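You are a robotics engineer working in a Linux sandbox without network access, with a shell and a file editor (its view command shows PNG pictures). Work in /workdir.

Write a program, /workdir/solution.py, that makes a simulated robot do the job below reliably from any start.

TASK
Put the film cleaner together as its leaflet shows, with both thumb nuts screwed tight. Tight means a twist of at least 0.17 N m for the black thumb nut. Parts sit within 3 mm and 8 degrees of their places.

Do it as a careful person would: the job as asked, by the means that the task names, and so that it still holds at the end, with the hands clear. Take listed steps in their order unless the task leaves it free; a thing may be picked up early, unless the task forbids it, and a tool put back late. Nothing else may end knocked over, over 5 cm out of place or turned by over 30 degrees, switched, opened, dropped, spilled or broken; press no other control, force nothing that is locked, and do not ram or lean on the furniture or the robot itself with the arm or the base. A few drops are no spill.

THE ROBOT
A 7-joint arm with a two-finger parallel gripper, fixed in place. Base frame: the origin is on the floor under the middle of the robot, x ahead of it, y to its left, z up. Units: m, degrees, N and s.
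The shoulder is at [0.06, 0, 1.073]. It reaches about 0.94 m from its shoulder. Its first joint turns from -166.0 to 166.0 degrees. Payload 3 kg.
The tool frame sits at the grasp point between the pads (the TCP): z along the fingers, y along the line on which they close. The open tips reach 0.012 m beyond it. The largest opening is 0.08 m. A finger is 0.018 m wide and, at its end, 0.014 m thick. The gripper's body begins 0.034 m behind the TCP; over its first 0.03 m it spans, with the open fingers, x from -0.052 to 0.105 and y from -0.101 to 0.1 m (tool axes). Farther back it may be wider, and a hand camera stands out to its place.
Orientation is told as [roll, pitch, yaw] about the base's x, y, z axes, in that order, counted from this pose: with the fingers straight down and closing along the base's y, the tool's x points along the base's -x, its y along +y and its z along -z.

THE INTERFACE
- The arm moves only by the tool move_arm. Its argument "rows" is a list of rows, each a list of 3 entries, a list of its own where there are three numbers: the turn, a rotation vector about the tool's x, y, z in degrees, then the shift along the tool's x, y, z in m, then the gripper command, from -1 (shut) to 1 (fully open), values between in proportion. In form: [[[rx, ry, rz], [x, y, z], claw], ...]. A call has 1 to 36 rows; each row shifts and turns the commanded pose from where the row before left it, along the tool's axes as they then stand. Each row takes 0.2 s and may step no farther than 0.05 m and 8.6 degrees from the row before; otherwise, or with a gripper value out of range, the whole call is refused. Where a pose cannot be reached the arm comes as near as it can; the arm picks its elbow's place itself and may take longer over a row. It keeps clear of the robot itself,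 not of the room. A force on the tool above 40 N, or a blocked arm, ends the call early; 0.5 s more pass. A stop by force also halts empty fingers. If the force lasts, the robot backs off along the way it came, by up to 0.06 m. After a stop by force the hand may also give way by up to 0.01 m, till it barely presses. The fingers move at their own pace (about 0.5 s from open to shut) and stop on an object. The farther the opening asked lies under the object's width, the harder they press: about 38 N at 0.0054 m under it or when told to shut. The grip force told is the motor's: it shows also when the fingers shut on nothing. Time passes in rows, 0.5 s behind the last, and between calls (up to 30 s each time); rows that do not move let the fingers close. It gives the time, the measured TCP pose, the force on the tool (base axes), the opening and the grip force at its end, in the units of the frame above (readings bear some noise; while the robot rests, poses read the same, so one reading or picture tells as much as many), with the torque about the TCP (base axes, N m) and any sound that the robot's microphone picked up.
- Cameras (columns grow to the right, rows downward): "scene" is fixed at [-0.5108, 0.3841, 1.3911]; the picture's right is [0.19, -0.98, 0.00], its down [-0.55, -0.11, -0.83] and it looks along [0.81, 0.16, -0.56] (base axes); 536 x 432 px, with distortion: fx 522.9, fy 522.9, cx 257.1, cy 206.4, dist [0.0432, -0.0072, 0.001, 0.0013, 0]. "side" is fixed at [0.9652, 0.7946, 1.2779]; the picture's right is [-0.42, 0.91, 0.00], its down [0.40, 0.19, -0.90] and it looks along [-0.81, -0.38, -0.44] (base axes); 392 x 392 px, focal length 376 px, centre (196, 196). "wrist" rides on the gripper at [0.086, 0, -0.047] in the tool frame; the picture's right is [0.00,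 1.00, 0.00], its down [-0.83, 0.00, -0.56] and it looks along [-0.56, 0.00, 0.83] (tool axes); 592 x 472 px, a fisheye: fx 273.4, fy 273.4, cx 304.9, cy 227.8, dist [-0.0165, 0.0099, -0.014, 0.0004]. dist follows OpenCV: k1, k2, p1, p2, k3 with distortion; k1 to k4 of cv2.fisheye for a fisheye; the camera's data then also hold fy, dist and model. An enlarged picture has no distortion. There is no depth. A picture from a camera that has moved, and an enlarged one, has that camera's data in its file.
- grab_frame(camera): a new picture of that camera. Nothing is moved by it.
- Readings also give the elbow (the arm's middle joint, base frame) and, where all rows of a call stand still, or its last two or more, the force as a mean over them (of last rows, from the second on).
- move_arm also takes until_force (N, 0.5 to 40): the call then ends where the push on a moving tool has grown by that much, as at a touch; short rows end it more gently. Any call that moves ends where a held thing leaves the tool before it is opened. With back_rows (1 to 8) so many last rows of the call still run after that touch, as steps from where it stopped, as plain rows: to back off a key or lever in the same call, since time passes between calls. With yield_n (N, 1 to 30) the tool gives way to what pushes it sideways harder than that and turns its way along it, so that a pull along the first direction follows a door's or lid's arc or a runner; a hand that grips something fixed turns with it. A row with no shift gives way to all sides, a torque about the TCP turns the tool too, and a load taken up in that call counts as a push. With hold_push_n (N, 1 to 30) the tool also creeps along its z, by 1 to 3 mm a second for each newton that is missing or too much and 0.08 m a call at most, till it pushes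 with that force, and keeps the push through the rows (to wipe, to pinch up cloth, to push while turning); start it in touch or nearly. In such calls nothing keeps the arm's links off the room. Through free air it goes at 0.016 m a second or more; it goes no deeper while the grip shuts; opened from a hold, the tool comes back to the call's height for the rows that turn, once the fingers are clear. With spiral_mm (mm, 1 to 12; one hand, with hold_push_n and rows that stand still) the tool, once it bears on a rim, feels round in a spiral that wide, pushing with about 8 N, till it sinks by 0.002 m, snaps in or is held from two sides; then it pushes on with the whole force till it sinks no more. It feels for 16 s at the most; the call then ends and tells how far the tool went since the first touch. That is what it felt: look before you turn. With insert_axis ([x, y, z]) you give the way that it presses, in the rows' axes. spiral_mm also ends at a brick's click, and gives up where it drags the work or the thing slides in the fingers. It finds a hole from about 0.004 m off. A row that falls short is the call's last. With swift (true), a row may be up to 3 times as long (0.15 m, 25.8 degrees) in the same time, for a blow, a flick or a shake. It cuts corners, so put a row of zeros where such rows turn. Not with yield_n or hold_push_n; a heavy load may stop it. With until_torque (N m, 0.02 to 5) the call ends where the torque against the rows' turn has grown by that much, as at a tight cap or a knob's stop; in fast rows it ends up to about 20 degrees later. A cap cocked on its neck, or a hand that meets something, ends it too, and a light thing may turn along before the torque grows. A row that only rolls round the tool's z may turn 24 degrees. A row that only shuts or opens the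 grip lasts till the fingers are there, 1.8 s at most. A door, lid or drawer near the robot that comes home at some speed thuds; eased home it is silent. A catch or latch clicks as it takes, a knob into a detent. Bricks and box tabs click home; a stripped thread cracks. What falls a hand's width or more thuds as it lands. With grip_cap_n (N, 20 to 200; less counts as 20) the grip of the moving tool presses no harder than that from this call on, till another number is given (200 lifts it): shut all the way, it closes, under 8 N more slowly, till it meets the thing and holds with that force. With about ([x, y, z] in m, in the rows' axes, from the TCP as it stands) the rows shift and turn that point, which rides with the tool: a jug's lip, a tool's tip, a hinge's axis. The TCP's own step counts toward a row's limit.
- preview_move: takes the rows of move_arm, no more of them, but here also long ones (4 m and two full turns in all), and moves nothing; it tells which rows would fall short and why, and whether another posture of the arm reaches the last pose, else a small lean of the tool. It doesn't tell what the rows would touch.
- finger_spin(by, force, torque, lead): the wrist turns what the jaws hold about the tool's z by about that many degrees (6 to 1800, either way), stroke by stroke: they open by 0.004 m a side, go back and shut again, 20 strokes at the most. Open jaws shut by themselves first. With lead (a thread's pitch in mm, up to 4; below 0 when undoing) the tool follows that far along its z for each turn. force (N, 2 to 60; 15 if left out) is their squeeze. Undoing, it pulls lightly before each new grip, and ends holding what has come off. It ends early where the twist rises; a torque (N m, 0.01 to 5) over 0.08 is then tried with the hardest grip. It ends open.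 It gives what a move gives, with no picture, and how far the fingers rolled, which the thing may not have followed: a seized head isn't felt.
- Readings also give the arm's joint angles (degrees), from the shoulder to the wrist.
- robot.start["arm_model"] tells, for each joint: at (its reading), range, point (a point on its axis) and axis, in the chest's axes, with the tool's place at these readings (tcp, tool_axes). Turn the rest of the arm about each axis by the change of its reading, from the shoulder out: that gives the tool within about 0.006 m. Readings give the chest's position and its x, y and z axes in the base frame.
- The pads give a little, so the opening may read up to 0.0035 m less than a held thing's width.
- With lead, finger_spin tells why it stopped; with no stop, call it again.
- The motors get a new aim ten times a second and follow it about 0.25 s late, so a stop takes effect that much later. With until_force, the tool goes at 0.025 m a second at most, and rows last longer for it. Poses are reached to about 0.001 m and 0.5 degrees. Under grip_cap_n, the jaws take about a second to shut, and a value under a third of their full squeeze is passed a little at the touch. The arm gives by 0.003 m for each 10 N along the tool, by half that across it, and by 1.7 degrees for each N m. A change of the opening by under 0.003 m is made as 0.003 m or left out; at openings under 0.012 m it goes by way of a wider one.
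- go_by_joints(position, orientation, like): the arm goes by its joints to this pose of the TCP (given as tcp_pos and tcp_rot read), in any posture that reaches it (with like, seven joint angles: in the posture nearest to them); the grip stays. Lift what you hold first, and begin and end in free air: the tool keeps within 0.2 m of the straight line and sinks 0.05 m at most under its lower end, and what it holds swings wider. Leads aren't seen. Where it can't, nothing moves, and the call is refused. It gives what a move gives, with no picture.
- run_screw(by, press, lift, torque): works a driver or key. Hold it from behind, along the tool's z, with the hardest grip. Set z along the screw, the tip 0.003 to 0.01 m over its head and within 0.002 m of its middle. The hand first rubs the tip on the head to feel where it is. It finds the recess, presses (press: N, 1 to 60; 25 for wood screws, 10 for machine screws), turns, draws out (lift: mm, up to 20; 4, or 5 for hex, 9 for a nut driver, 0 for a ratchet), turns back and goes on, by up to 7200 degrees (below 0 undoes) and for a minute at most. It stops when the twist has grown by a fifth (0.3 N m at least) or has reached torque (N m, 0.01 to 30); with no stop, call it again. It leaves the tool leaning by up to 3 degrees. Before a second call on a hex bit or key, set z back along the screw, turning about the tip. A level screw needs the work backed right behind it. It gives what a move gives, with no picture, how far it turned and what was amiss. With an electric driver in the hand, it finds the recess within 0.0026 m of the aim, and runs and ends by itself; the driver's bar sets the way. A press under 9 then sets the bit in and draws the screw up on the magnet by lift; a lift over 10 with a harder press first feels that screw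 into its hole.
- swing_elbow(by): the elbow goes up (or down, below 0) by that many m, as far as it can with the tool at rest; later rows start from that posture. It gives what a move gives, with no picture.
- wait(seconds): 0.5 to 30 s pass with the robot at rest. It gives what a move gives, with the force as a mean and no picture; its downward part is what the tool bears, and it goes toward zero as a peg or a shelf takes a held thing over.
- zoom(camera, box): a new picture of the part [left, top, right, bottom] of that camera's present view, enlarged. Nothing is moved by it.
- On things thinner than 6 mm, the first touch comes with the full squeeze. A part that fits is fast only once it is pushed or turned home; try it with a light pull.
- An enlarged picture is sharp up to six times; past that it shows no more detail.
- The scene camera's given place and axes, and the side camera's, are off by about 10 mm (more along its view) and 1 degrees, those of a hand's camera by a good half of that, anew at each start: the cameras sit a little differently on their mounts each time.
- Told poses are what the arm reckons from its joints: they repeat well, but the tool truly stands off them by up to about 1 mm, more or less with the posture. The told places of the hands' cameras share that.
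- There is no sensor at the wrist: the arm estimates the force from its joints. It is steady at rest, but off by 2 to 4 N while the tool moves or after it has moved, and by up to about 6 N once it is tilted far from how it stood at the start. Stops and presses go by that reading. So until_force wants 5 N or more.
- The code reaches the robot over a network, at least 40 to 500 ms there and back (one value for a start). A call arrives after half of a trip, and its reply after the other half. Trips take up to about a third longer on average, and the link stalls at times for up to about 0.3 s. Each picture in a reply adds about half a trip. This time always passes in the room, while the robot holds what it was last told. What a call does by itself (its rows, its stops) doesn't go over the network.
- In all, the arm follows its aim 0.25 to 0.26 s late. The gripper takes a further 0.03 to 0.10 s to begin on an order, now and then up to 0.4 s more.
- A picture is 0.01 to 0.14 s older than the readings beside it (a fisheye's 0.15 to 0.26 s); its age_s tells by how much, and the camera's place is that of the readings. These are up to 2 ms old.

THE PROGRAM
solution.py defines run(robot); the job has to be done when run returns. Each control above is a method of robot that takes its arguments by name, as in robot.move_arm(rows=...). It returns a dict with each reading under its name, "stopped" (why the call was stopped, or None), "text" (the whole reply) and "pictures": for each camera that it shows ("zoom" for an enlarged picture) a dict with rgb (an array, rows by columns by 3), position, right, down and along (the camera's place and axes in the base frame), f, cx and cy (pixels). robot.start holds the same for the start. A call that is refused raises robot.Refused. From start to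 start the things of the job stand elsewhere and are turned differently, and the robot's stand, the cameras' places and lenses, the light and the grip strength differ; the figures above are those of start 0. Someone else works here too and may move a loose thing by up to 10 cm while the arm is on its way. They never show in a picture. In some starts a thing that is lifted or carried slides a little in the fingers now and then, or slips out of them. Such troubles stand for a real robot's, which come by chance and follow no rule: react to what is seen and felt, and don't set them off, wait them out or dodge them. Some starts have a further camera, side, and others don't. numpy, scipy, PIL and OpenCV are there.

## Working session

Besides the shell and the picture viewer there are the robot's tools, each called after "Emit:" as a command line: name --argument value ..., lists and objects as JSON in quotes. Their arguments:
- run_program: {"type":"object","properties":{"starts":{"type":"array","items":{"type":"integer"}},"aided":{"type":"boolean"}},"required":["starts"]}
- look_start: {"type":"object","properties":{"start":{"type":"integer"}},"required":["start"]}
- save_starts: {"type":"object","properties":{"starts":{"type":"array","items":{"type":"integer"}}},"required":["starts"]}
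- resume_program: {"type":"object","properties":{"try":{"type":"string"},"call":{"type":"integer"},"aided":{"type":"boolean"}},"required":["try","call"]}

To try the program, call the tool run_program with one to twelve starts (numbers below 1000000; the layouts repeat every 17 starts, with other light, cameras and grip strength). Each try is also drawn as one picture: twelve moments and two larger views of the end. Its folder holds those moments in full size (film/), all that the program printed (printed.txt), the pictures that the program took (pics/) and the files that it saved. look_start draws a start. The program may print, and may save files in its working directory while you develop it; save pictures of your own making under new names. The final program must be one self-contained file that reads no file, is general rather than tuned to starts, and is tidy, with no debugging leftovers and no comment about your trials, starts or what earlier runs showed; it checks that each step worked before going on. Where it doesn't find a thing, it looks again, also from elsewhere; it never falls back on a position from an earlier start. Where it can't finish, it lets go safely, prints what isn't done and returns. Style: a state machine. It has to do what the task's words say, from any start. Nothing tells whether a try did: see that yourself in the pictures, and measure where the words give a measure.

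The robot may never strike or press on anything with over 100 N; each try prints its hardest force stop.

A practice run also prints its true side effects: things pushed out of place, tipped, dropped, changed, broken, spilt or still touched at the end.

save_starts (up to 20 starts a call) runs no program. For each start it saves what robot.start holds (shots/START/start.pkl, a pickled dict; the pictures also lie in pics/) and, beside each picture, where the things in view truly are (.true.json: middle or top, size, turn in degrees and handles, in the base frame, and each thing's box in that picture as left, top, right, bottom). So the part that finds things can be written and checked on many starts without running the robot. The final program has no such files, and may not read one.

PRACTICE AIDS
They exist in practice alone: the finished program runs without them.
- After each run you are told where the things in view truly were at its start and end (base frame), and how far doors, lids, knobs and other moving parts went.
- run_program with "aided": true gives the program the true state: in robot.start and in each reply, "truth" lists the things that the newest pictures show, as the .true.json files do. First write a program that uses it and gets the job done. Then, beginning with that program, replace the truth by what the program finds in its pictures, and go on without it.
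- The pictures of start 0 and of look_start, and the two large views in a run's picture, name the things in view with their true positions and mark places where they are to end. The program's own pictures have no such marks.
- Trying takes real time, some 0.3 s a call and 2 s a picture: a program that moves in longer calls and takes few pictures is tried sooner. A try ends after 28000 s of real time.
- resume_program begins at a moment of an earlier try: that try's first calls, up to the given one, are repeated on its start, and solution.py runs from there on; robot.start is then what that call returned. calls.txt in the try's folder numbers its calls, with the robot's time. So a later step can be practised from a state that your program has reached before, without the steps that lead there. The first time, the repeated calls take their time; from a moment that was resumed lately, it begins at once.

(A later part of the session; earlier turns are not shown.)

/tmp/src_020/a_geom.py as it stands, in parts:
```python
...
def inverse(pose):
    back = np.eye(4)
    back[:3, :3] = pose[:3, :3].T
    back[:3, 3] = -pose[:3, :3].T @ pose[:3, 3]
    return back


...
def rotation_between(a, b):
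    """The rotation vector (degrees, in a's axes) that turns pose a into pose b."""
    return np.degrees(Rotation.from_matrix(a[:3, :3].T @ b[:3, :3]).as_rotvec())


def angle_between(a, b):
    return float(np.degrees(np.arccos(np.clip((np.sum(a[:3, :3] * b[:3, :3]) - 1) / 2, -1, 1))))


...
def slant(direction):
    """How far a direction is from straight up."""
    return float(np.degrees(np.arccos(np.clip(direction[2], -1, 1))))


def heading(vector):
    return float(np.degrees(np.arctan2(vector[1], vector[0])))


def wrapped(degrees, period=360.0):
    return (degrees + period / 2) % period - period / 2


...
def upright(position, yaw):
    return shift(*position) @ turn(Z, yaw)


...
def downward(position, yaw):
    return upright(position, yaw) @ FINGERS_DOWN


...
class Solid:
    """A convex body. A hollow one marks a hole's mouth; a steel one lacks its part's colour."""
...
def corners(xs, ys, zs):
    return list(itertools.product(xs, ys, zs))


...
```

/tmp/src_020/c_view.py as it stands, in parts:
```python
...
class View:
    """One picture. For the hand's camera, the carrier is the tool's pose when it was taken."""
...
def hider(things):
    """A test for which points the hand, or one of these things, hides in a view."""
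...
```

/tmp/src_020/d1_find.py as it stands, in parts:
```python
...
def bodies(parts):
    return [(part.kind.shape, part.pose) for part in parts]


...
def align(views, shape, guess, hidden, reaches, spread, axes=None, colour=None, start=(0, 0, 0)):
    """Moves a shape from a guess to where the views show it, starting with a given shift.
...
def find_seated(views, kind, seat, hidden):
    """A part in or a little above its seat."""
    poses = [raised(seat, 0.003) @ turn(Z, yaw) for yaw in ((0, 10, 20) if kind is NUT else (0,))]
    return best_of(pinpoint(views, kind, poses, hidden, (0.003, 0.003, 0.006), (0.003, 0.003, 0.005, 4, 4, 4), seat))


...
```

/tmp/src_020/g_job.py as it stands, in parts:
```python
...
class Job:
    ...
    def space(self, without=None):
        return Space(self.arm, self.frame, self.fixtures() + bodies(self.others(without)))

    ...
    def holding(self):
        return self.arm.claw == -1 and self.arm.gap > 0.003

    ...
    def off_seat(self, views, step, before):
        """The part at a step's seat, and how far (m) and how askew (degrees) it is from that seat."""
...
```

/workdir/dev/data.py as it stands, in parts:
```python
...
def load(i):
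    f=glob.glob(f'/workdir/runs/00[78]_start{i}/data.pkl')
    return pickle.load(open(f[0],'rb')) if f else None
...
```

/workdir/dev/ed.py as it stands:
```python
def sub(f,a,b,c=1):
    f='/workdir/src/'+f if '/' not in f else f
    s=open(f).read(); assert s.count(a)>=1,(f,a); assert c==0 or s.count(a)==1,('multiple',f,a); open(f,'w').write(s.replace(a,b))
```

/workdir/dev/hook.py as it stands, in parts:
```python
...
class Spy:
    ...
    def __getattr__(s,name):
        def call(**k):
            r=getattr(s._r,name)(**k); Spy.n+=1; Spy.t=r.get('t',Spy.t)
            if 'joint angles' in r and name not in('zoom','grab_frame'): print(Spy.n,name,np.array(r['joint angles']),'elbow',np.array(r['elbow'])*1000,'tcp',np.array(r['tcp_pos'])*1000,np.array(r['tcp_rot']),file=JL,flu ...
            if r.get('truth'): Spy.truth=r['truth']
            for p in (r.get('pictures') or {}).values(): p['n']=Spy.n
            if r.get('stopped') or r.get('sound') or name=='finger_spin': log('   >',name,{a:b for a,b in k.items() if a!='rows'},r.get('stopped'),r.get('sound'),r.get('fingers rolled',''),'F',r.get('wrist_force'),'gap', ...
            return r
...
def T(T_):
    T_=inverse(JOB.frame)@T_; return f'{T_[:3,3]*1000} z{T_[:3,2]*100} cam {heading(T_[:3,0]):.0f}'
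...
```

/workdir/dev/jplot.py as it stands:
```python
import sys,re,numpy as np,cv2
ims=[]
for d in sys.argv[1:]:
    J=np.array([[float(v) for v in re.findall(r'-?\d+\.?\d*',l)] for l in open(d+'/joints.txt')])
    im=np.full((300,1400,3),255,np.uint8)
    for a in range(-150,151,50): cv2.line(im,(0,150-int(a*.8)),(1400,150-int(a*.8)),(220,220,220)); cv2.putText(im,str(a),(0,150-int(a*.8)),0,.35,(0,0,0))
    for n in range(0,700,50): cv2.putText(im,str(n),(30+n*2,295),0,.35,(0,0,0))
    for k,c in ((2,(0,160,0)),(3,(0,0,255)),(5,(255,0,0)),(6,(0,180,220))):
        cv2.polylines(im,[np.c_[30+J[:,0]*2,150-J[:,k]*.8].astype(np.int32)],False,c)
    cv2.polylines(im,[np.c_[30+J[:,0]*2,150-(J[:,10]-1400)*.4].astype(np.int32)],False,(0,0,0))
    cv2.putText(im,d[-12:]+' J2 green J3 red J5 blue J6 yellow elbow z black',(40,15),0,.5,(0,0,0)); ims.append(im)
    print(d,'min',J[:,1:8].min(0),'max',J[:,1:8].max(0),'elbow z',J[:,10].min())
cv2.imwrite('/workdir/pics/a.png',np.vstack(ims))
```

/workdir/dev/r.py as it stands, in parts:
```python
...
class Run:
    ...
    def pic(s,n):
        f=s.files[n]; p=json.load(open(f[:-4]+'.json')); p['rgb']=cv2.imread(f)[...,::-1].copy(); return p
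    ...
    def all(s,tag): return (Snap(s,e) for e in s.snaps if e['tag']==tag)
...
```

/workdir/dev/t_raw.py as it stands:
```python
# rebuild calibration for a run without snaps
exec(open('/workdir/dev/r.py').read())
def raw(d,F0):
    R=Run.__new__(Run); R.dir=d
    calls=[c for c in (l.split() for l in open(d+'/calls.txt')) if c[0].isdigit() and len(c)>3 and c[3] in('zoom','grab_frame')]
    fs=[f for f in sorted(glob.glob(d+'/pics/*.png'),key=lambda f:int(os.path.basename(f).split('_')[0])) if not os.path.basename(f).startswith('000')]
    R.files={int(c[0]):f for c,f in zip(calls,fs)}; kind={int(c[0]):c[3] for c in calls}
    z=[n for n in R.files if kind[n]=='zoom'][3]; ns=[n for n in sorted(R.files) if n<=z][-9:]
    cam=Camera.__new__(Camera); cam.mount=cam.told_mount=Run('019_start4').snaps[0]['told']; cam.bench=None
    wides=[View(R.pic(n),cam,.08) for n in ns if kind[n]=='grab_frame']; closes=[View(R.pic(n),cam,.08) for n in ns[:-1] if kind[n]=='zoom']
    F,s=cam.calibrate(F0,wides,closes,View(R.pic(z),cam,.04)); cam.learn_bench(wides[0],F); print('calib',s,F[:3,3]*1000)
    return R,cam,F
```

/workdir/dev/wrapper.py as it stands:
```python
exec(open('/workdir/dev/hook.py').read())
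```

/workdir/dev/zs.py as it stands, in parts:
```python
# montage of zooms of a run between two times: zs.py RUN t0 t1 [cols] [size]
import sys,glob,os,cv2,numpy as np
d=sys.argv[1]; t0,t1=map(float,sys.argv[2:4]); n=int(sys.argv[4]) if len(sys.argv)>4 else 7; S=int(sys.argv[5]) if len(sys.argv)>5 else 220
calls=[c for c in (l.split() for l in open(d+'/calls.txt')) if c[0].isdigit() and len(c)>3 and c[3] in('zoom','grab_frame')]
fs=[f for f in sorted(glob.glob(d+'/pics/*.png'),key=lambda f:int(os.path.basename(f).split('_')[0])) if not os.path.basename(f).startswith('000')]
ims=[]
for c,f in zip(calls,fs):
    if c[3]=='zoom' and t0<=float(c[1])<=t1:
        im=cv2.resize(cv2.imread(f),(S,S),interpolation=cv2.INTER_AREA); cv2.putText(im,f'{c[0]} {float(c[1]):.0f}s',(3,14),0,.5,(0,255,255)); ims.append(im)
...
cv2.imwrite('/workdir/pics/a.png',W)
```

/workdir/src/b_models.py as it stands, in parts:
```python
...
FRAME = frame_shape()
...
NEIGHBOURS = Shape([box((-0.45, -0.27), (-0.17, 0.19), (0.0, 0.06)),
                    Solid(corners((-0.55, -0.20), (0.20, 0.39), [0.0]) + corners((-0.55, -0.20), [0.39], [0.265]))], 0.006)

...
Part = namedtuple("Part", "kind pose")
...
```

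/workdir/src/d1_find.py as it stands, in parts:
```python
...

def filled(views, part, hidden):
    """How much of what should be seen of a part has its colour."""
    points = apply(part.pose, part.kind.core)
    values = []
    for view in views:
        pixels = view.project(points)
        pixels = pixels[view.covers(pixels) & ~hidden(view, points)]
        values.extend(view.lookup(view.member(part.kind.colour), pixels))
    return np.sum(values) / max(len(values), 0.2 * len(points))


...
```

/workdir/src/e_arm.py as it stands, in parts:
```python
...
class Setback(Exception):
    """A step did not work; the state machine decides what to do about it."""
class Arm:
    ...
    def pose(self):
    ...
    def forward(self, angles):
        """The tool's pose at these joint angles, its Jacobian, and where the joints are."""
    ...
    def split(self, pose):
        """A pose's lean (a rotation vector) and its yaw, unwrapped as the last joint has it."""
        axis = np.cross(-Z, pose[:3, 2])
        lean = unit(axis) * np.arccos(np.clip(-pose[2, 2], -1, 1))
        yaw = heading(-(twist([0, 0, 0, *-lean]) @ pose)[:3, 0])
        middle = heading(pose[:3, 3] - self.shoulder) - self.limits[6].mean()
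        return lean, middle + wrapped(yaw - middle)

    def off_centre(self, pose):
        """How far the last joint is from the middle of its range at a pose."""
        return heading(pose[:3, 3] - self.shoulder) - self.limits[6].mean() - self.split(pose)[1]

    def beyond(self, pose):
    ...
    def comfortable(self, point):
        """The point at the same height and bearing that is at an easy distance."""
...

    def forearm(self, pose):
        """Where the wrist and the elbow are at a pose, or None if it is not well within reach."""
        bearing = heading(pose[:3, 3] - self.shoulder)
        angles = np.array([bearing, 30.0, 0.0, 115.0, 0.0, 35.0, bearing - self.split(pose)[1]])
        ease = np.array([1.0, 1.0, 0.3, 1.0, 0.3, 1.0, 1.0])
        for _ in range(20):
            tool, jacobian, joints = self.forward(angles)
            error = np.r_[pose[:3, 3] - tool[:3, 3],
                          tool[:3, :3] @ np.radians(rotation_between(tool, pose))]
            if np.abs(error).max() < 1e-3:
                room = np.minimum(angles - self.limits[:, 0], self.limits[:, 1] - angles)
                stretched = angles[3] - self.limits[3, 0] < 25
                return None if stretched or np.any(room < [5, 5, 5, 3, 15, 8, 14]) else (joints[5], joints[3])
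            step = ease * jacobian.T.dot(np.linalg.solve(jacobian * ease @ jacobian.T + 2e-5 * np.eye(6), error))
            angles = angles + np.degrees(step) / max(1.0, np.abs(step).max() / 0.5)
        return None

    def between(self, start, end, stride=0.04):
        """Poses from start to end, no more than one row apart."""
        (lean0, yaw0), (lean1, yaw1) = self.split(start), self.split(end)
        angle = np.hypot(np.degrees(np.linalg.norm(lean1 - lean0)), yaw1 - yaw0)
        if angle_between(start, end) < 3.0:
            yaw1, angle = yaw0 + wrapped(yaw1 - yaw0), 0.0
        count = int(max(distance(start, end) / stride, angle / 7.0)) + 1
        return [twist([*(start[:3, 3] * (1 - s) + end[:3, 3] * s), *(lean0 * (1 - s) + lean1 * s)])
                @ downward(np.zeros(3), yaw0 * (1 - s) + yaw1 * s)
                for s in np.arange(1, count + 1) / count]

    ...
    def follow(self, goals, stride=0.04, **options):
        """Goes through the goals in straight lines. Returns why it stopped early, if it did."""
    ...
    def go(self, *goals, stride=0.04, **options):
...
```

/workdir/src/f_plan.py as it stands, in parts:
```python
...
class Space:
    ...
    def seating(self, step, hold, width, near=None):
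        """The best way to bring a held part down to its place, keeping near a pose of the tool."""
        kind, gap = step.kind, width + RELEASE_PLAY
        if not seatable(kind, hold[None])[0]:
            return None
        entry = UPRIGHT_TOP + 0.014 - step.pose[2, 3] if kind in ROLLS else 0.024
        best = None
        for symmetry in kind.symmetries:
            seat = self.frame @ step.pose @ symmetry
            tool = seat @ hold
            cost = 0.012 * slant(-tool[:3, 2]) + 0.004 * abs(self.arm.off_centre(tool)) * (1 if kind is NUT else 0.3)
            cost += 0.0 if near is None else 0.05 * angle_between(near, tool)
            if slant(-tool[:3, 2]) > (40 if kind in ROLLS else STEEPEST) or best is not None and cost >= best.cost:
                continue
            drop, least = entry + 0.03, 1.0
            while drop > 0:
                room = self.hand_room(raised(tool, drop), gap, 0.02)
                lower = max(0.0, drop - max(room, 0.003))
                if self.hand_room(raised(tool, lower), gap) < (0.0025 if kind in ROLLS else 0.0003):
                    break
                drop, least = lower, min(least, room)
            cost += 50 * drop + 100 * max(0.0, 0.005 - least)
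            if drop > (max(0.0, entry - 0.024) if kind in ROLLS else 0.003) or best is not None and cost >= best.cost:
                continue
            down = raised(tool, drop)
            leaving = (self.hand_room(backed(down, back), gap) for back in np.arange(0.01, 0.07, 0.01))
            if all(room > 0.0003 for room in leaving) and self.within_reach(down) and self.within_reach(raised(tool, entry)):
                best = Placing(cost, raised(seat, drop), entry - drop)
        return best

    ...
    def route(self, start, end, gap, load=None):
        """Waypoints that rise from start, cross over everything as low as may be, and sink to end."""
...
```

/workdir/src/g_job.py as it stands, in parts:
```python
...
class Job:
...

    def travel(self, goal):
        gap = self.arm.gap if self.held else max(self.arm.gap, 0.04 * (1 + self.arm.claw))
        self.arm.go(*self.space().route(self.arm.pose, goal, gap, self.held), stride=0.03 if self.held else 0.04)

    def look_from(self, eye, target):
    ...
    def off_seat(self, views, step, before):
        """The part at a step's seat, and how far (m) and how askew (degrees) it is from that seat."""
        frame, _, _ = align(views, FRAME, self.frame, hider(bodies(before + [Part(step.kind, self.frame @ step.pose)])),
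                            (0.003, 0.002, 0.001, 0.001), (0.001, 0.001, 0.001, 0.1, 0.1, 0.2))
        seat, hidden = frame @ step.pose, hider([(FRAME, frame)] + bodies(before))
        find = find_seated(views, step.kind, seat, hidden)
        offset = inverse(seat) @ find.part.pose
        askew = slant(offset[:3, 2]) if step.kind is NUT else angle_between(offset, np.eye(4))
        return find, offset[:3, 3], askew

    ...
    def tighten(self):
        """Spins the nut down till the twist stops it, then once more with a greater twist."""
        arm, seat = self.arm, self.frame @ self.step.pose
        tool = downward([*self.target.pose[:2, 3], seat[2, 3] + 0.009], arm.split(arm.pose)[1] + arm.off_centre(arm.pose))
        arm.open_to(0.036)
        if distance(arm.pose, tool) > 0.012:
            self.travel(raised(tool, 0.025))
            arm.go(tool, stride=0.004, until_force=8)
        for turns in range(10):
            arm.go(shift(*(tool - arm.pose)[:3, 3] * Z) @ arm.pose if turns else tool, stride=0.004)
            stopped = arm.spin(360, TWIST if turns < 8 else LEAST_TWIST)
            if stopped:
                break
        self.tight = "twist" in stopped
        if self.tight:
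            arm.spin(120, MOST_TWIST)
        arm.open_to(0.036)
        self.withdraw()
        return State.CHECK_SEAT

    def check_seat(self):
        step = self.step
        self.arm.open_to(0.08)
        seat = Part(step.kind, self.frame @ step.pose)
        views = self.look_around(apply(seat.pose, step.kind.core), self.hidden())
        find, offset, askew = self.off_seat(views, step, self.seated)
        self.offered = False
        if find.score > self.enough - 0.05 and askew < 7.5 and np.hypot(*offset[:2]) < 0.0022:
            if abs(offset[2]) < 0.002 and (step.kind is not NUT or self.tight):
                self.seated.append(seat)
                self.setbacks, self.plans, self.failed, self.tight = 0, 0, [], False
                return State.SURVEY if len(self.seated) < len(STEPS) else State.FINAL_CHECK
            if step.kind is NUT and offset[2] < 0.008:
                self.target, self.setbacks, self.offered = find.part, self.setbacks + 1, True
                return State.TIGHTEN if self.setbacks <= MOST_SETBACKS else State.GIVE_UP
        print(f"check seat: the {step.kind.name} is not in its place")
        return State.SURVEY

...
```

View /workdir/pics/a.png

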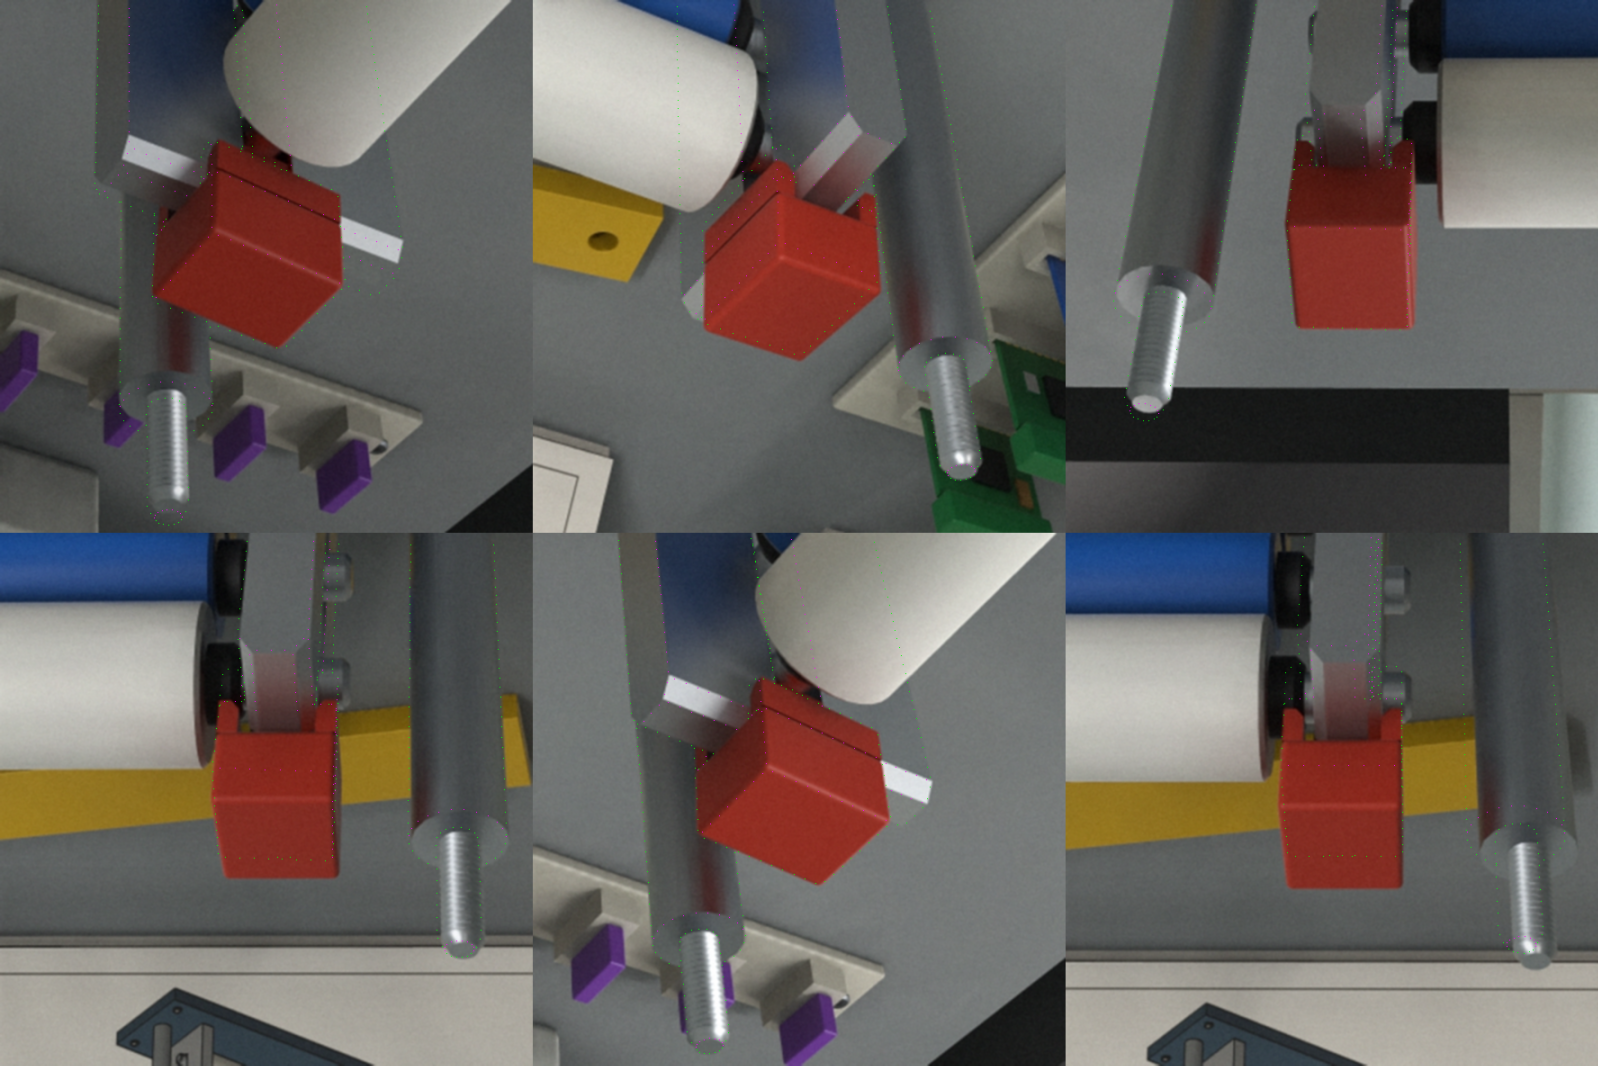

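```bash
cd /workdir && export OMP_NUM_THREADS=1 OPENBLAS_NUM_THREADS=1 && cat > /tmp/t1.py <<'EOF'
exec(open('/workdir/dev/t_raw.py').read())
import collections
def old(F,views,step,before):
    class J: frame=F
    return Job.off_seat(J,views,step,before)
def new(F,views,step,before,sp=.0012):
    hid=hider(bodies(before+[Part(step.kind,F@step.pose)]))
    for v in views:
        fr,_,_=align([v],FRAME,F,hid,(0.003,0.002,0.0015,0.001,0.001),(sp,sp,sp,0.03,0.03,0.1))
        v.carrier=F@inverse(fr)@v.carrier
    seat=F@step.pose; f=find_seated(views,step.kind,seat,hider([(FRAME,F)]+bodies(before))); o=inverse(seat)@f.part.pose
    return f,o[:3,3],slant(o[:3,2]) if step.kind is NUT else angle_between(o,np.eye(4))
if sys.argv[1]=='0':
    R,cam,F=raw('/workdir/runs/020_start21',upright([.2,.46,.74],0))
    for ns in ((297,299),(336,338),(374,376)):
        views=[View(R.pic(n),cam,.08) for n in ns]; before=[Part(s.kind,F@s.pose) for s in STEPS[:4]]
        f,o,a=new(F,views,STEPS[4],before); print(round(f.score,2),o*1000,a)
res=collections.defaultdict(list)
for d in [d for d in sorted(glob.glob('/workdir/runs/01[89]*')+glob.glob('/workdir/runs/021*')) if '19_start10' not in d][int(sys.argv[1])::2]:
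    for s in Run(d).all('seat'):
        step=STEPS[len(s.seated)]; row=[]
        for fn in (old,new):
            f,o,a=fn(s.frame,s.views,step,s.seated); row+=[f.score,*o*1000,a]
        res[step.kind.colour].append(row)
pickle.dump(dict(res),open(f'/tmp/seat{sys.argv[1]}.pkl','wb'))
EOF
python3 /tmp/t1.py 0 & python3 /tmp/t1.py 1; wait; cat > /tmp/t2.py <<'EOF'
import pickle,numpy as np
np.set_printoptions(precision=2,suppress=True,linewidth=200,floatmode='fixed')
a,b=[pickle.load(open(f'/tmp/seat{k}.pkl','rb')) for k in (0,1)]
for k in a:
    v=np.array(a[k]+b[k]); print(k,len(v)); print(' min',v.min(0)); print(' max',v.max(0)); print(' avg',v.mean(0)); print(' std',v.std(0))
EOF
python3 /tmp/t2.py
```

```text
calib 0.8392803532833273 [200.2 458.5 739.0]
0.84 [-0.3  0.6 -0.8] 3.7250815844453036
0.87 [ 0.2  1.9 -0.2] 2.6064147155839774
0.9 [ 0.5  0.3 -0.6] 2.8480279201216216
white 33
 min [ 0.76 -2.17 -0.69 -1.07  0.05  0.86 -1.46 -0.61 -0.90  0.05]
 max [ 0.96  1.55  0.90  0.06  0.68  0.97  1.45  0.46 -0.01  0.55]
 avg [ 0.89 -0.12 -0.09 -0.50  0.27  0.93 -0.06 -0.12 -0.53  0.22]
 std [0.05 0.77 0.33 0.35 0.14 0.02 0.70 0.31 0.28 0.12]
blue 33
 min [ 0.74 -2.01 -0.60 -1.71  0.02  0.87 -1.08 -0.53 -1.21  0.05]
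 max [0.95 1.38 0.97 0.25 0.71 0.96 1.33 0.71 0.02 0.46]
 avg [ 0.89  0.19  0.12 -0.52  0.31  0.92  0.27  0.13 -0.62  0.23]
 std [0.05 0.74 0.41 0.46 0.17 0.02 0.63 0.37 0.40 0.11]
red 32
 min [ 0.74 -0.80 -1.13 -1.06  0.65  0.79 -0.82 -1.17 -0.76  0.35]
 max [0.92 1.06 0.99 0.39 4.27 0.95 1.11 1.05 0.21 3.99]
 avg [ 0.85  0.30  0.04 -0.41  2.29  0.87  0.29 -0.03 -0.44  2.27]
 std [0.04 0.54 0.83 0.29 0.94 0.04 0.55 0.84 0.22 0.97]
yellow 16
 min [ 0.90 -0.96 -1.15 -0.65  0.20  0.92 -1.06 -0.70 -0.44  0.16]
 max [1.00 1.45 1.30 0.64 0.81 1.00 0.95 1.16 0.26 0.95]
 avg [ 0.97  0.08 -0.15 -0.11  0.48  0.98 -0.12 -0.06 -0.06  0.44]
 std [0.03 0.62 0.57 0.31 0.17 0.02 0.53 0.52 0.18 0.19]
black 30
 min [ 0.79 -0.47 -0.53 -0.82  0.06  0.82 -0.44 -0.71 -1.11  0.12]
 max [1.00 0.69 0.73 0.69 1.29 1.00 0.51 0.51 0.54 0.75]
 avg [ 0.97 -0.03  0.04 -0.14  0.39  0.98 -0.03 -0.05 -0.12  0.39]
 std [0.05 0.23 0.34 0.39 0.26 0.03 0.17 0.26 0.34 0.16]
```

```bash
cd /workdir && export OMP_NUM_THREADS=1 OPENBLAS_NUM_THREADS=1 && python3 - <<'EOF'
exec(open('/workdir/dev/ed.py').read())
sub('b_models.py','''Solid(corners((-0.55, -0.20), (0.20, 0.39), [0.0]) + corners((-0.55, -0.20), [0.39], [0.265]))], 0.006)''',
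'''Solid(corners((-0.65, -0.215), (0.21, 0.42), [0.0])
                          + corners((-0.65, -0.215), [0.363], [0.265]))], 0.006)''')
s=open('/workdir/src/e_arm.py').read()
a=s.index('    def forearm(self'); b=s.index('    def between(self')
s=s[:a]+'''    def posture(self, pose):
        """The joint angles of the plain, elbow-up posture at a pose, or None if there is none."""
        bearing = heading(pose[:3, 3] - self.shoulder)
        angles = np.array([bearing, 30.0, 0.0, 115.0, 0.0, 35.0, bearing - self.split(pose)[1]])
        ease = np.array([1.0, 1.0, 0.3, 1.0, 0.3, 1.0, 1.0])
        for _ in range(20):
            tool, jacobian, _ = self.forward(angles)
            error = np.r_[pose[:3, 3] - tool[:3, 3], tool[:3, :3] @ np.radians(rotation_between(tool, pose))]
            if np.abs(error).max() < 1e-3:
                return angles
            step = ease * jacobian.T.dot(np.linalg.solve(jacobian * ease @ jacobian.T + 2e-5 * np.eye(6), error))
            angles = angles + np.degrees(step) / max(1.0, np.abs(step).max() / 0.5)
        return None

    def forearm(self, pose):
        """Where the wrist and the elbow are at a pose, or None if it is not well within reach."""
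        angles = self.posture(pose)
        if angles is None or np.any(angles - self.limits[:, 0] < [5, 5, 5, 25, 15, 8, 14]) \\
                or np.any(self.limits[:, 1] - angles < [5, 5, 5, 3, 15, 8, 14]):
            return None
        joints = self.forward(angles)[2]
        return joints[5], joints[3]

    def twisted(self):
        """Whether the joints have drifted far from the plain posture."""
        angles = self.posture(self.pose)
        return angles is None or np.abs(angles - self.reading["joint angles"]).max() > 55

    def lift_elbow(self):
        joints = self.forearm(self.pose)
        if joints is not None and joints[1][2] > self.reading["elbow"][2] + 0.012:
            self.reading = self.robot.swing_elbow(by=0.4)

    def take_posture(self, position, yaw):
        """Goes by the joints to the plain posture with the fingers down. This needs free air all round."""
        like = self.posture(downward(position, yaw))
        self.reading = self.robot.go_by_joints(position=position.tolist(), orientation=[0.0, 0.0, float(wrapped(yaw))],
                                               like=like.tolist())

'''+s[b:]
open('/workdir/src/e_arm.py','w').write(s)
sub('e_arm.py','''        middle = heading(pose[:3, 3] - self.shoulder) - self.limits[6].mean()
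        return lean, middle + wrapped(yaw - middle)

    def off_centre(self, pose):
        """How far the last joint is from the middle of its range at a pose."""
        return heading(pose[:3, 3] - self.shoulder) - self.limits[6].mean() - self.split(pose)[1]
''','''        middle = self.easy_yaw(pose[:3, 3])
        return lean, middle + wrapped(yaw - middle)

    def easy_yaw(self, point):
        """The yaw at which the last joint is in the middle of its range."""
        return heading(point - self.shoulder) - self.limits[6].mean()

    def off_centre(self, pose):
        return self.easy_yaw(pose[:3, 3]) - self.split(pose)[1]
''')
sub('g_job.py','''    def travel(self, goal):
        gap = self.arm.gap if self.held else max(self.arm.gap, 0.04 * (1 + self.arm.claw))
        self.arm.go(*self.space().route(self.arm.pose, goal, gap, self.held), stride=0.03 if self.held else 0.04)
''','''    def route(self, goal):
        gap = self.arm.gap if self.held else max(self.arm.gap, 0.04 * (1 + self.arm.claw))
        return self.space().route(self.arm.pose, goal, gap, self.held)

    def travel(self, goal):
        """Goes over everything to a goal. A twisted arm is first set straight, high above the bench."""
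        arm, stride = self.arm, 0.03 if self.held else 0.04
        if arm.twisted():
            high = arm.comfortable(np.r_[goal[:2, 3], self.frame[2, 3] + 0.33])
            arm.lift_elbow()
            arm.follow(self.route(downward(high, arm.easy_yaw(high))), stride)
            if arm.pose[2, 3] > high[2] - 0.12:
                arm.take_posture(high, arm.easy_yaw(high))
            if self.held and not self.holding():
                raise Setback("the part has left the fingers")
        arm.go(*self.route(goal), stride=stride)
        arm.lift_elbow()
''')
sub('g_job.py','''seat[2, 3] + 0.009], arm.split(arm.pose)[1] + arm.off_centre(arm.pose))''','''seat[2, 3] + 0.009], arm.easy_yaw(seat[:3, 3]))''')
sub('g_job.py','''        frame, _, _ = align(views, FRAME, self.frame, hider(bodies(before + [Part(step.kind, self.frame @ step.pose)])),
                            (0.003, 0.002, 0.001, 0.001), (0.001, 0.001, 0.001, 0.1, 0.1, 0.2))
        seat, hidden = frame @ step.pose, hider([(FRAME, frame)] + bodies(before))
        find = find_seated(views, step.kind, seat, hidden)
''','''        seat = self.frame @ step.pose
        for view in views:
            anchor(view, self.frame, hider(bodies(before + [Part(step.kind, seat)])))
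        find = find_seated(views, step.kind, seat, hider([(FRAME, self.frame)] + bodies(before)))
''')
sub('d1_find.py','''def filled(views''','''def anchor(view, frame, hidden):
    """Corrects the pose of a close-up by the frame's edges in it."""
    seen, _, _ = align([view], FRAME, frame, hidden, (0.003, 0.002, 0.0015, 0.001, 0.001),
                       (0.0012, 0.0012, 0.0012, 0.03, 0.03, 0.1))
    view.carrier = frame @ inverse(seen) @ view.carrier


def filled(views''')
sub('g_job.py','''np.hypot(*offset[:2]) < 0.0022:
            if abs(offset[2]) < 0.002 and''','''np.hypot(*offset[:2]) < 0.0026:
            if -0.003 < offset[2] < 0.002 and''')
sub('/workdir/dev/hook.py',"or name=='finger_spin'","or name in('finger_spin','go_by_joints')")
EOF
cp dev/wrapper.py solution.py; timeout 500 python3 dev/t_rand.py 0:20 2>&1 | cut -c1-150 | grep -v ^ok
```

```text
(no output)
```

Emit:
run_program --starts '[38,47,41,44,39,36]' --aided true

```text
start 38: the program ran to its end; ended at 1432 s after 565 calls; force stops 0; side effects: none; picture: runs/023_start38/film.png
truly, at the start (base frame, m): white adhesive roll middle [0.407, 0.624, 0.753], turned -15.0 degrees; blue tacky roll middle [0.43, 0.339, 0.753], turned -119.0 degrees; blue tacky roll middle [0.189, 0.533, 0.759], turned -8.0 degrees; white adhesive roll middle [0.41, 0.547, 0.762], turned 0.0 degrees; red pressure block middle [0.547, 0.723, 0.752], turned -126.0 degrees; red pressure block middle [0.539, 0.636, 0.752], turned 76.0 degrees; yellow bridge middle [0.171, 0.542, 0.744], turned 9.0 degrees; black thumb nut middle [0.572, 0.551, 0.747], turned 101.0 degrees; black thumb nut middle [0.526, 0.437, 0.747], turned 61.0 degrees; green driver card middle [-0.022, 0.471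, 0.766], turned 0.0 degrees; green driver card middle [-0.022, 0.505, 0.766], turned 0.0 degrees; blue pattern card middle [-0.022, 0.539, 0.766], turned 0.0 degrees; film cleaner leaflet middle [0.264, 0.771, 0.873], turned 0.0 degrees; green driver card middle [-0.022, 0.573, 0.766], turned 0.0 degrees; purple blade fuse middle [-0.035, 0.416, 0.755], turned 0.0 degrees; purple blade fuse middle [-0.035, 0.382, 0.755], turned 0.0 degrees
truly, at the end (base frame, m): white adhesive roll middle [0.2, 0.46, 0.84], turned 180.0 degrees; blue tacky roll middle [0.199, 0.46, 0.816], turned 180.0 degrees; blue tacky roll middle [0.201, 0.46, 0.794], turned 0.0 degrees; white adhesive roll middle [0.2, 0.46, 0.77], turned -180.0 degrees; red pressure block middle [0.261, 0.461, 0.856], turned -180.0 degrees; red pressure block middle [0.138, 0.459, 0.856], turned 180.0 degrees; yellow bridge middle [0.199, 0.459, 0.873], turned -180.0 degrees; black thumb nut middle [0.288, 0.46, 0.885], turned 158.0 degrees; black thumb nut middle [0.112, 0.46, 0.885], turned 100.0 degrees; green driver card middle [-0.022, 0.471, 0.766], turned 0.0 degrees; green driver card middle [-0.022, 0.505, 0.766], turned 0.0 degrees; blue pattern card middle [-0.022, 0.539, 0.766], turned 0.0 degrees; purple blade fuse middle [-0.035, 0.416, 0.755], turned 0.0 degrees; green driver card middle [-0.022, 0.573, 0.766], turned 0.0 degrees; purple blade fuse middle [-0.035, 0.382, 0.755], turned 0.0 degrees; green driver card middle [-0.022, 0.607, 0.766], turned 0.0 degrees
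The film cleaner is put together, and both thumb nuts are tight.

start 47: the program ran to its end; ended at 1205 s after 550 calls; force stops 0; side effects: none; picture: runs/023_start47/film.png
truly, at the start (base frame, m): white adhesive roll middle [0.495, 0.207, 0.753], turned -166.0 degrees; blue tacky roll middle [0.44, 0.436, 0.755], turned 179.0 degrees; blue tacky roll middle [0.561, 0.481, 0.751], turned 137.0 degrees; white adhesive roll middle [0.74, 0.178, 0.756], turned -113.0 degrees; red pressure block middle [0.892, 0.226, 0.752], turned 95.0 degrees; red pressure block middle [0.567, 0.016, 0.752], turned 18.0 degrees; yellow bridge middle [0.494, 0.448, 0.744], turned -42.0 degrees; black thumb nut middle [0.6, 0.32, 0.747], turned 122.0 degrees; black thumb nut middle [0.511, 0.04, 0.747], turned -167.0 degrees
truly, at the end (base frame, m): white adhesive roll middle [0.466, 0.326, 0.77], turned -45.0 degrees; blue tacky roll middle [0.467, 0.325, 0.794], turned 135.0 degrees; blue tacky roll middle [0.467, 0.324, 0.816], turned -45.0 degrees; white adhesive roll middle [0.468, 0.325, 0.84], turned -45.0 degrees; red pressure block middle [0.51, 0.28, 0.856], turned 135.0 degrees; red pressure block middle [0.423, 0.368, 0.856], turned 135.0 degrees; yellow bridge middle [0.466, 0.325, 0.873], turned -45.0 degrees; black thumb nut middle [0.529, 0.263, 0.885], turned -91.0 degrees; black thumb nut middle [0.404, 0.387, 0.885], turned -10.0 degrees; green driver card middle [0.317, 0.49, 0.766], turned -45.0 degrees; purple blade fuse middle [0.245, 0.436, 0.755], turned -45.0 degrees; purple blade fuse middle [0.269, 0.46, 0.755], turned -45.0 degrees; purple blade fuse middle [0.221, 0.412, 0.755], turned -45.0 degrees; green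 driver card middle [0.341, 0.514, 0.766], turned -45.0 degrees; purple blade fuse middle [0.197, 0.388, 0.755], turned -45.0 degrees; blue pattern card middle [0.366, 0.538, 0.766], turned -45.0 degrees
seat: the arm stopped: stopped in row 4: the held thing left the tool; the commanded pose is now the measured one
grip: the arm stopped: stopped in row 5: the held thing left the tool; the commanded pose is now the measured one
set down: the part has left the fingers
The film cleaner is put together, and both thumb nuts are tight.

start 41: the program ran to its end; ended at 1326 s after 555 calls; force stops 0; side effects: none; picture: runs/023_start41/film.png
truly, at the start (base frame, m): white adhesive roll middle [0.336, 0.31, 0.753], turned 21.0 degrees; blue tacky roll middle [0.439, 0.69, 0.751], turned 7.0 degrees; blue tacky roll middle [0.43, 0.631, 0.751], turned 4.0 degrees; white adhesive roll middle [0.023, 0.614, 0.753], turned -75.0 degrees; red pressure block middle [0.13, 0.657, 0.752], turned 39.0 degrees; red pressure block middle [0.423, 0.393, 0.752], turned 168.0 degrees; yellow bridge middle [0.269, 0.459, 0.744], turned 85.0 degrees; black thumb nut middle [0.487, 0.448, 0.747], turned -36.0 degrees; black thumb nut middle [0.341, 0.425, 0.747], turned 178.0 degrees
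truly, at the end (base frame, m): white adhesive roll middle [0.15, 0.51, 0.77], turned -180.0 degrees; blue tacky roll middle [0.15, 0.51, 0.816], turned 0.0 degrees; blue tacky roll middle [0.151, 0.51, 0.794], turned 0.0 degrees; white adhesive roll middle [0.15, 0.51, 0.84], turned 0.0 degrees; red pressure block middle [0.212, 0.509, 0.856], turned -180.0 degrees; red pressure block middle [0.088, 0.511, 0.856], turned -179.0 degrees; yellow bridge middle [0.151, 0.51, 0.873], turned -180.0 degrees; black thumb nut middle [0.062, 0.51, 0.885], turned 90.0 degrees; black thumb nut middle [0.238, 0.51, 0.885], turned -139.0 degrees; green driver card middle [-0.072, 0.521, 0.766], turned 0.0 degrees; purple blade fuse middle [-0.085, 0.398, 0.755], turned 0.0 degrees; purple blade fuse middle [-0.085, 0.432, 0.755], turned 0.0 degrees; purple blade fuse middle [-0.085, 0.364, 0.755], turned 0.0 degrees; purple blade fuse middle [-0.085, 0.466, 0.755], turned 0.0 degrees; green driver card middle [-0.072, 0.555, 0.766], turned 0.0 degrees; blue pattern card middle [-0.072, 0.589, 0.766], turned 0.0 degrees
seat: the arm stopped: stopped in row 10: the held thing left the tool; the commanded pose is now the measured one
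The film cleaner is put together, and both thumb nuts are tight.

start 44: the program ran to its end; ended at 1150 s after 427 calls; force stops 0; side effects: none; picture: runs/023_start44/film.png
truly, at the start (base frame, m): white adhesive roll middle [0.332, 0.677, 0.756], turned -92.0 degrees; blue tacky roll middle [0.102, 0.655, 0.756], turned 169.0 degrees; blue tacky roll middle [0.37, 0.415, 0.751], turned 24.0 degrees; white adhesive roll middle [0.134, 0.568, 0.763], turned -92.0 degrees; red pressure block middle [0.492, 0.384, 0.752], turned 156.0 degrees; red pressure block middle [0.224, 0.738, 0.752], turned -17.0 degrees; yellow bridge middle [0.063, 0.666, 0.744], turned -118.0 degrees; black thumb nut middle [0.483, 0.482, 0.747], turned -162.0 degrees; black thumb nut middle [0.225, 0.695, 0.747], turned -160.0 degrees; green driver card middle [-0.072, 0.571, 0.766], turned 0.0 degrees; purple blade fuse middle [-0.085, 0.482, 0.755], turned 0.0 degrees; green driver card middle [-0.072, 0.605, 0.766], turned 0.0 degrees; purple blade fuse middle [-0.085, 0.448, 0.755], turned 0.0 degrees; purple blade fuse middle [-0.085, 0.516, 0.755], turned 0.0 degrees; purple blade fuse middle [-0.085, 0.414, 0.755], turned 0.0 degrees; blue pattern card middle [-0.072, 0.639, 0.766], turned 0.0 degrees
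truly, at the end (base frame, m): white adhesive roll middle [0.151, 0.56, 0.84], turned 0.0 degrees; blue tacky roll middle [0.151, 0.56, 0.816], turned 180.0 degrees; blue tacky roll middle [0.151, 0.56, 0.794], turned -180.0 degrees; white adhesive roll middle [0.15, 0.56, 0.77], turned 180.0 degrees; red pressure block middle [0.089, 0.56, 0.856], turned -180.0 degrees; red pressure block middle [0.212, 0.559, 0.856], turned 180.0 degrees; yellow bridge middle [0.15, 0.56, 0.873], turned -180.0 degrees; black thumb nut middle [0.238, 0.56, 0.885], turned -70.0 degrees; black thumb nut middle [0.062, 0.56, 0.885], turned 72.0 degrees; film cleaner leaflet middle [0.198, 0.874, 0.873], turned -1.0 degrees; green driver card middle [-0.072, 0.673, 0.766], turned 0.0 degrees; blue pattern card middle [-0.072, 0.639, 0.766], turned 0.0 degrees; green driver card middle [-0.072, 0.707, 0.766], turned 0.0 degrees; green driver card middle [-0.072, 0.605, 0.766], turned 0.0 degrees; green driver card middle [-0.072, 0.571, 0.766], turned 0.0 degrees; purple blade fuse middle [-0.085, 0.516, 0.755], turned 0.0 degrees
The film cleaner is put together, and both thumb nuts are tight.

start 39: the program ran to its end; ended at 1201 s after 505 calls; force stops 0; side effects: none; picture: runs/023_start39/film.png
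truly, at the start (base frame, m): white adhesive roll middle [0.397, 0.382, 0.762], turned -45.0 degrees; blue tacky roll middle [0.247, 0.421, 0.756], turned -133.0 degrees; blue tacky roll middle [0.273, 0.567, 0.761], turned 14.0 degrees; white adhesive roll middle [0.313, 0.331, 0.753], turned 120.0 degrees; red pressure block middle [0.422, 0.161, 0.752], turned 101.0 degrees; red pressure block middle [0.477, 0.267, 0.752], turned 64.0 degrees; yellow bridge middle [0.333, 0.618, 0.744], turned -55.0 degrees; black thumb nut middle [0.354, 0.179, 0.747], turned 77.0 degrees; black thumb nut middle [0.673, 0.528, 0.747], turned 108.0 degrees; green driver card middle [0.105, 0.702, 0.766], turned -45.0 degrees; purple blade fuse middle [0.033, 0.648, 0.755], turned -45.0 degrees; purple blade fuse middle [0.009, 0.624, 0.755], turned -45.0 degrees; green driver card middle [0.129, 0.726, 0.766], turned -45.0 degrees; purple blade fuse middle [0.057, 0.672, 0.755], turned -45.0 degrees; purple blade fuse middle [-0.015, 0.6, 0.755], turned -45.0 degrees
truly, at the end (base frame, m): white adhesive roll middle [0.255, 0.536, 0.77], turned -45.0 degrees; blue tacky roll middle [0.255, 0.538, 0.816], turned -45.0 degrees; blue tacky roll middle [0.254, 0.537, 0.794], turned 135.0 degrees; white adhesive roll middle [0.255, 0.537, 0.84], turned 135.0 degrees; red pressure block middle [0.298, 0.493, 0.856], turned 135.0 degrees; red pressure block middle [0.21, 0.581, 0.856], turned 135.0 degrees; yellow bridge middle [0.254, 0.536, 0.873], turned -45.0 degrees; black thumb nut middle [0.192, 0.6, 0.885], turned 150.0 degrees; black thumb nut middle [0.317, 0.475, 0.885], turned 37.0 degrees; green driver card middle [0.105, 0.702, 0.766], turned -45.0 degrees; purple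 blade fuse middle [0.033, 0.648, 0.755], turned -45.0 degrees; purple blade fuse middle [0.009, 0.624, 0.755], turned -45.0 degrees; purple blade fuse middle [0.057, 0.672, 0.755], turned -45.0 degrees; green driver card middle [0.129, 0.726, 0.766], turned -45.0 degrees; purple blade fuse middle [-0.015, 0.6, 0.755], turned -45.0 degrees; blue pattern card middle [0.154, 0.75, 0.766], turned -45.0 degrees
approach: the blue roll is not where it was
The film cleaner is put together, and both thumb nuts are tight.

start 36: the program ran to its end; ended at 1146 s after 405 calls; force stops 2, the hardest at 47 N; side effects: none; picture: runs/023_start36/film.png
truly, at the start (base frame, m): white adhesive roll middle [0.118, -0.555, 0.756], turned 144.0 degrees; blue tacky roll middle [0.223, -0.773, 0.751], turned 50.0 degrees; blue tacky roll middle [0.357, -0.583, 0.752], turned -38.0 degrees; white adhesive roll middle [0.422, -0.525, 0.761], turned -58.0 degrees; red pressure block middle [0.307, -0.691, 0.752], turned -16.0 degrees; red pressure block middle [0.041, -0.668, 0.752], turned 67.0 degrees; yellow bridge middle [0.424, -0.498, 0.744], turned -109.0 degrees; black thumb nut middle [-0.001, -0.596, 0.747], turned -33.0 degrees; black thumb nut middle [0.108, -0.447, 0.747], turned -47.0 degrees; green driver card middle [0.49, -0.317, 0.766], turned -135.0 degrees; green driver card middle [0.514, -0.341, 0.766], turned -135.0 degrees; purple blade fuse middle [0.46, -0.269, 0.755], turned -135.0 degrees; purple blade fuse middle [0.436, -0.245, 0.755], turned -135.0 degrees; purple blade fuse middle [0.412, -0.221, 0.755], turned -135.0 degrees; blue pattern card middle [0.538, -0.365, 0.766], turned -135.0 degrees; purple blade fuse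 middle [0.388, -0.197, 0.755], turned -135.0 degrees
truly, at the end (base frame, m): white adhesive roll middle [0.326, -0.467, 0.77], turned -135.0 degrees; blue tacky roll middle [0.324, -0.467, 0.794], turned 45.0 degrees; blue tacky roll middle [0.326, -0.467, 0.816], turned 45.0 degrees; white adhesive roll middle [0.325, -0.466, 0.84], turned -135.0 degrees; red pressure block middle [0.368, -0.423, 0.856], turned 45.0 degrees; red pressure block middle [0.281, -0.511, 0.856], turned 45.0 degrees; yellow bridge middle [0.325, -0.466, 0.873], turned -135.0 degrees; black thumb nut middle [0.388, -0.404, 0.885], turned 56.0 degrees; black thumb nut middle [0.263, -0.529, 0.885], turned 43.0 degrees; green driver card middle [0.49, -0.317, 0.766], turned -135.0 degrees; purple blade fuse middle [0.436, -0.245, 0.755], turned -135.0 degrees; purple blade fuse middle [0.46, -0.269, 0.755], turned -135.0 degrees; purple blade fuse middle [0.412, -0.221, 0.755], turned -135.0 degrees; green driver card middle [0.514, -0.341, 0.766], turned -135.0 degrees; purple blade fuse middle [0.388, -0.197, 0.755], turned -135.0 degrees; blue pattern card middle [0.538, -0.365, 0.766], turned -135.0 degrees
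tighten: the arm stopped: stopped in row 12: the force on the tool passed its limit at 47 N (the readings are from after the stop); the commanded pose is now the measured one
The film cleaner is put together, and both thumb nuts are tight.
```

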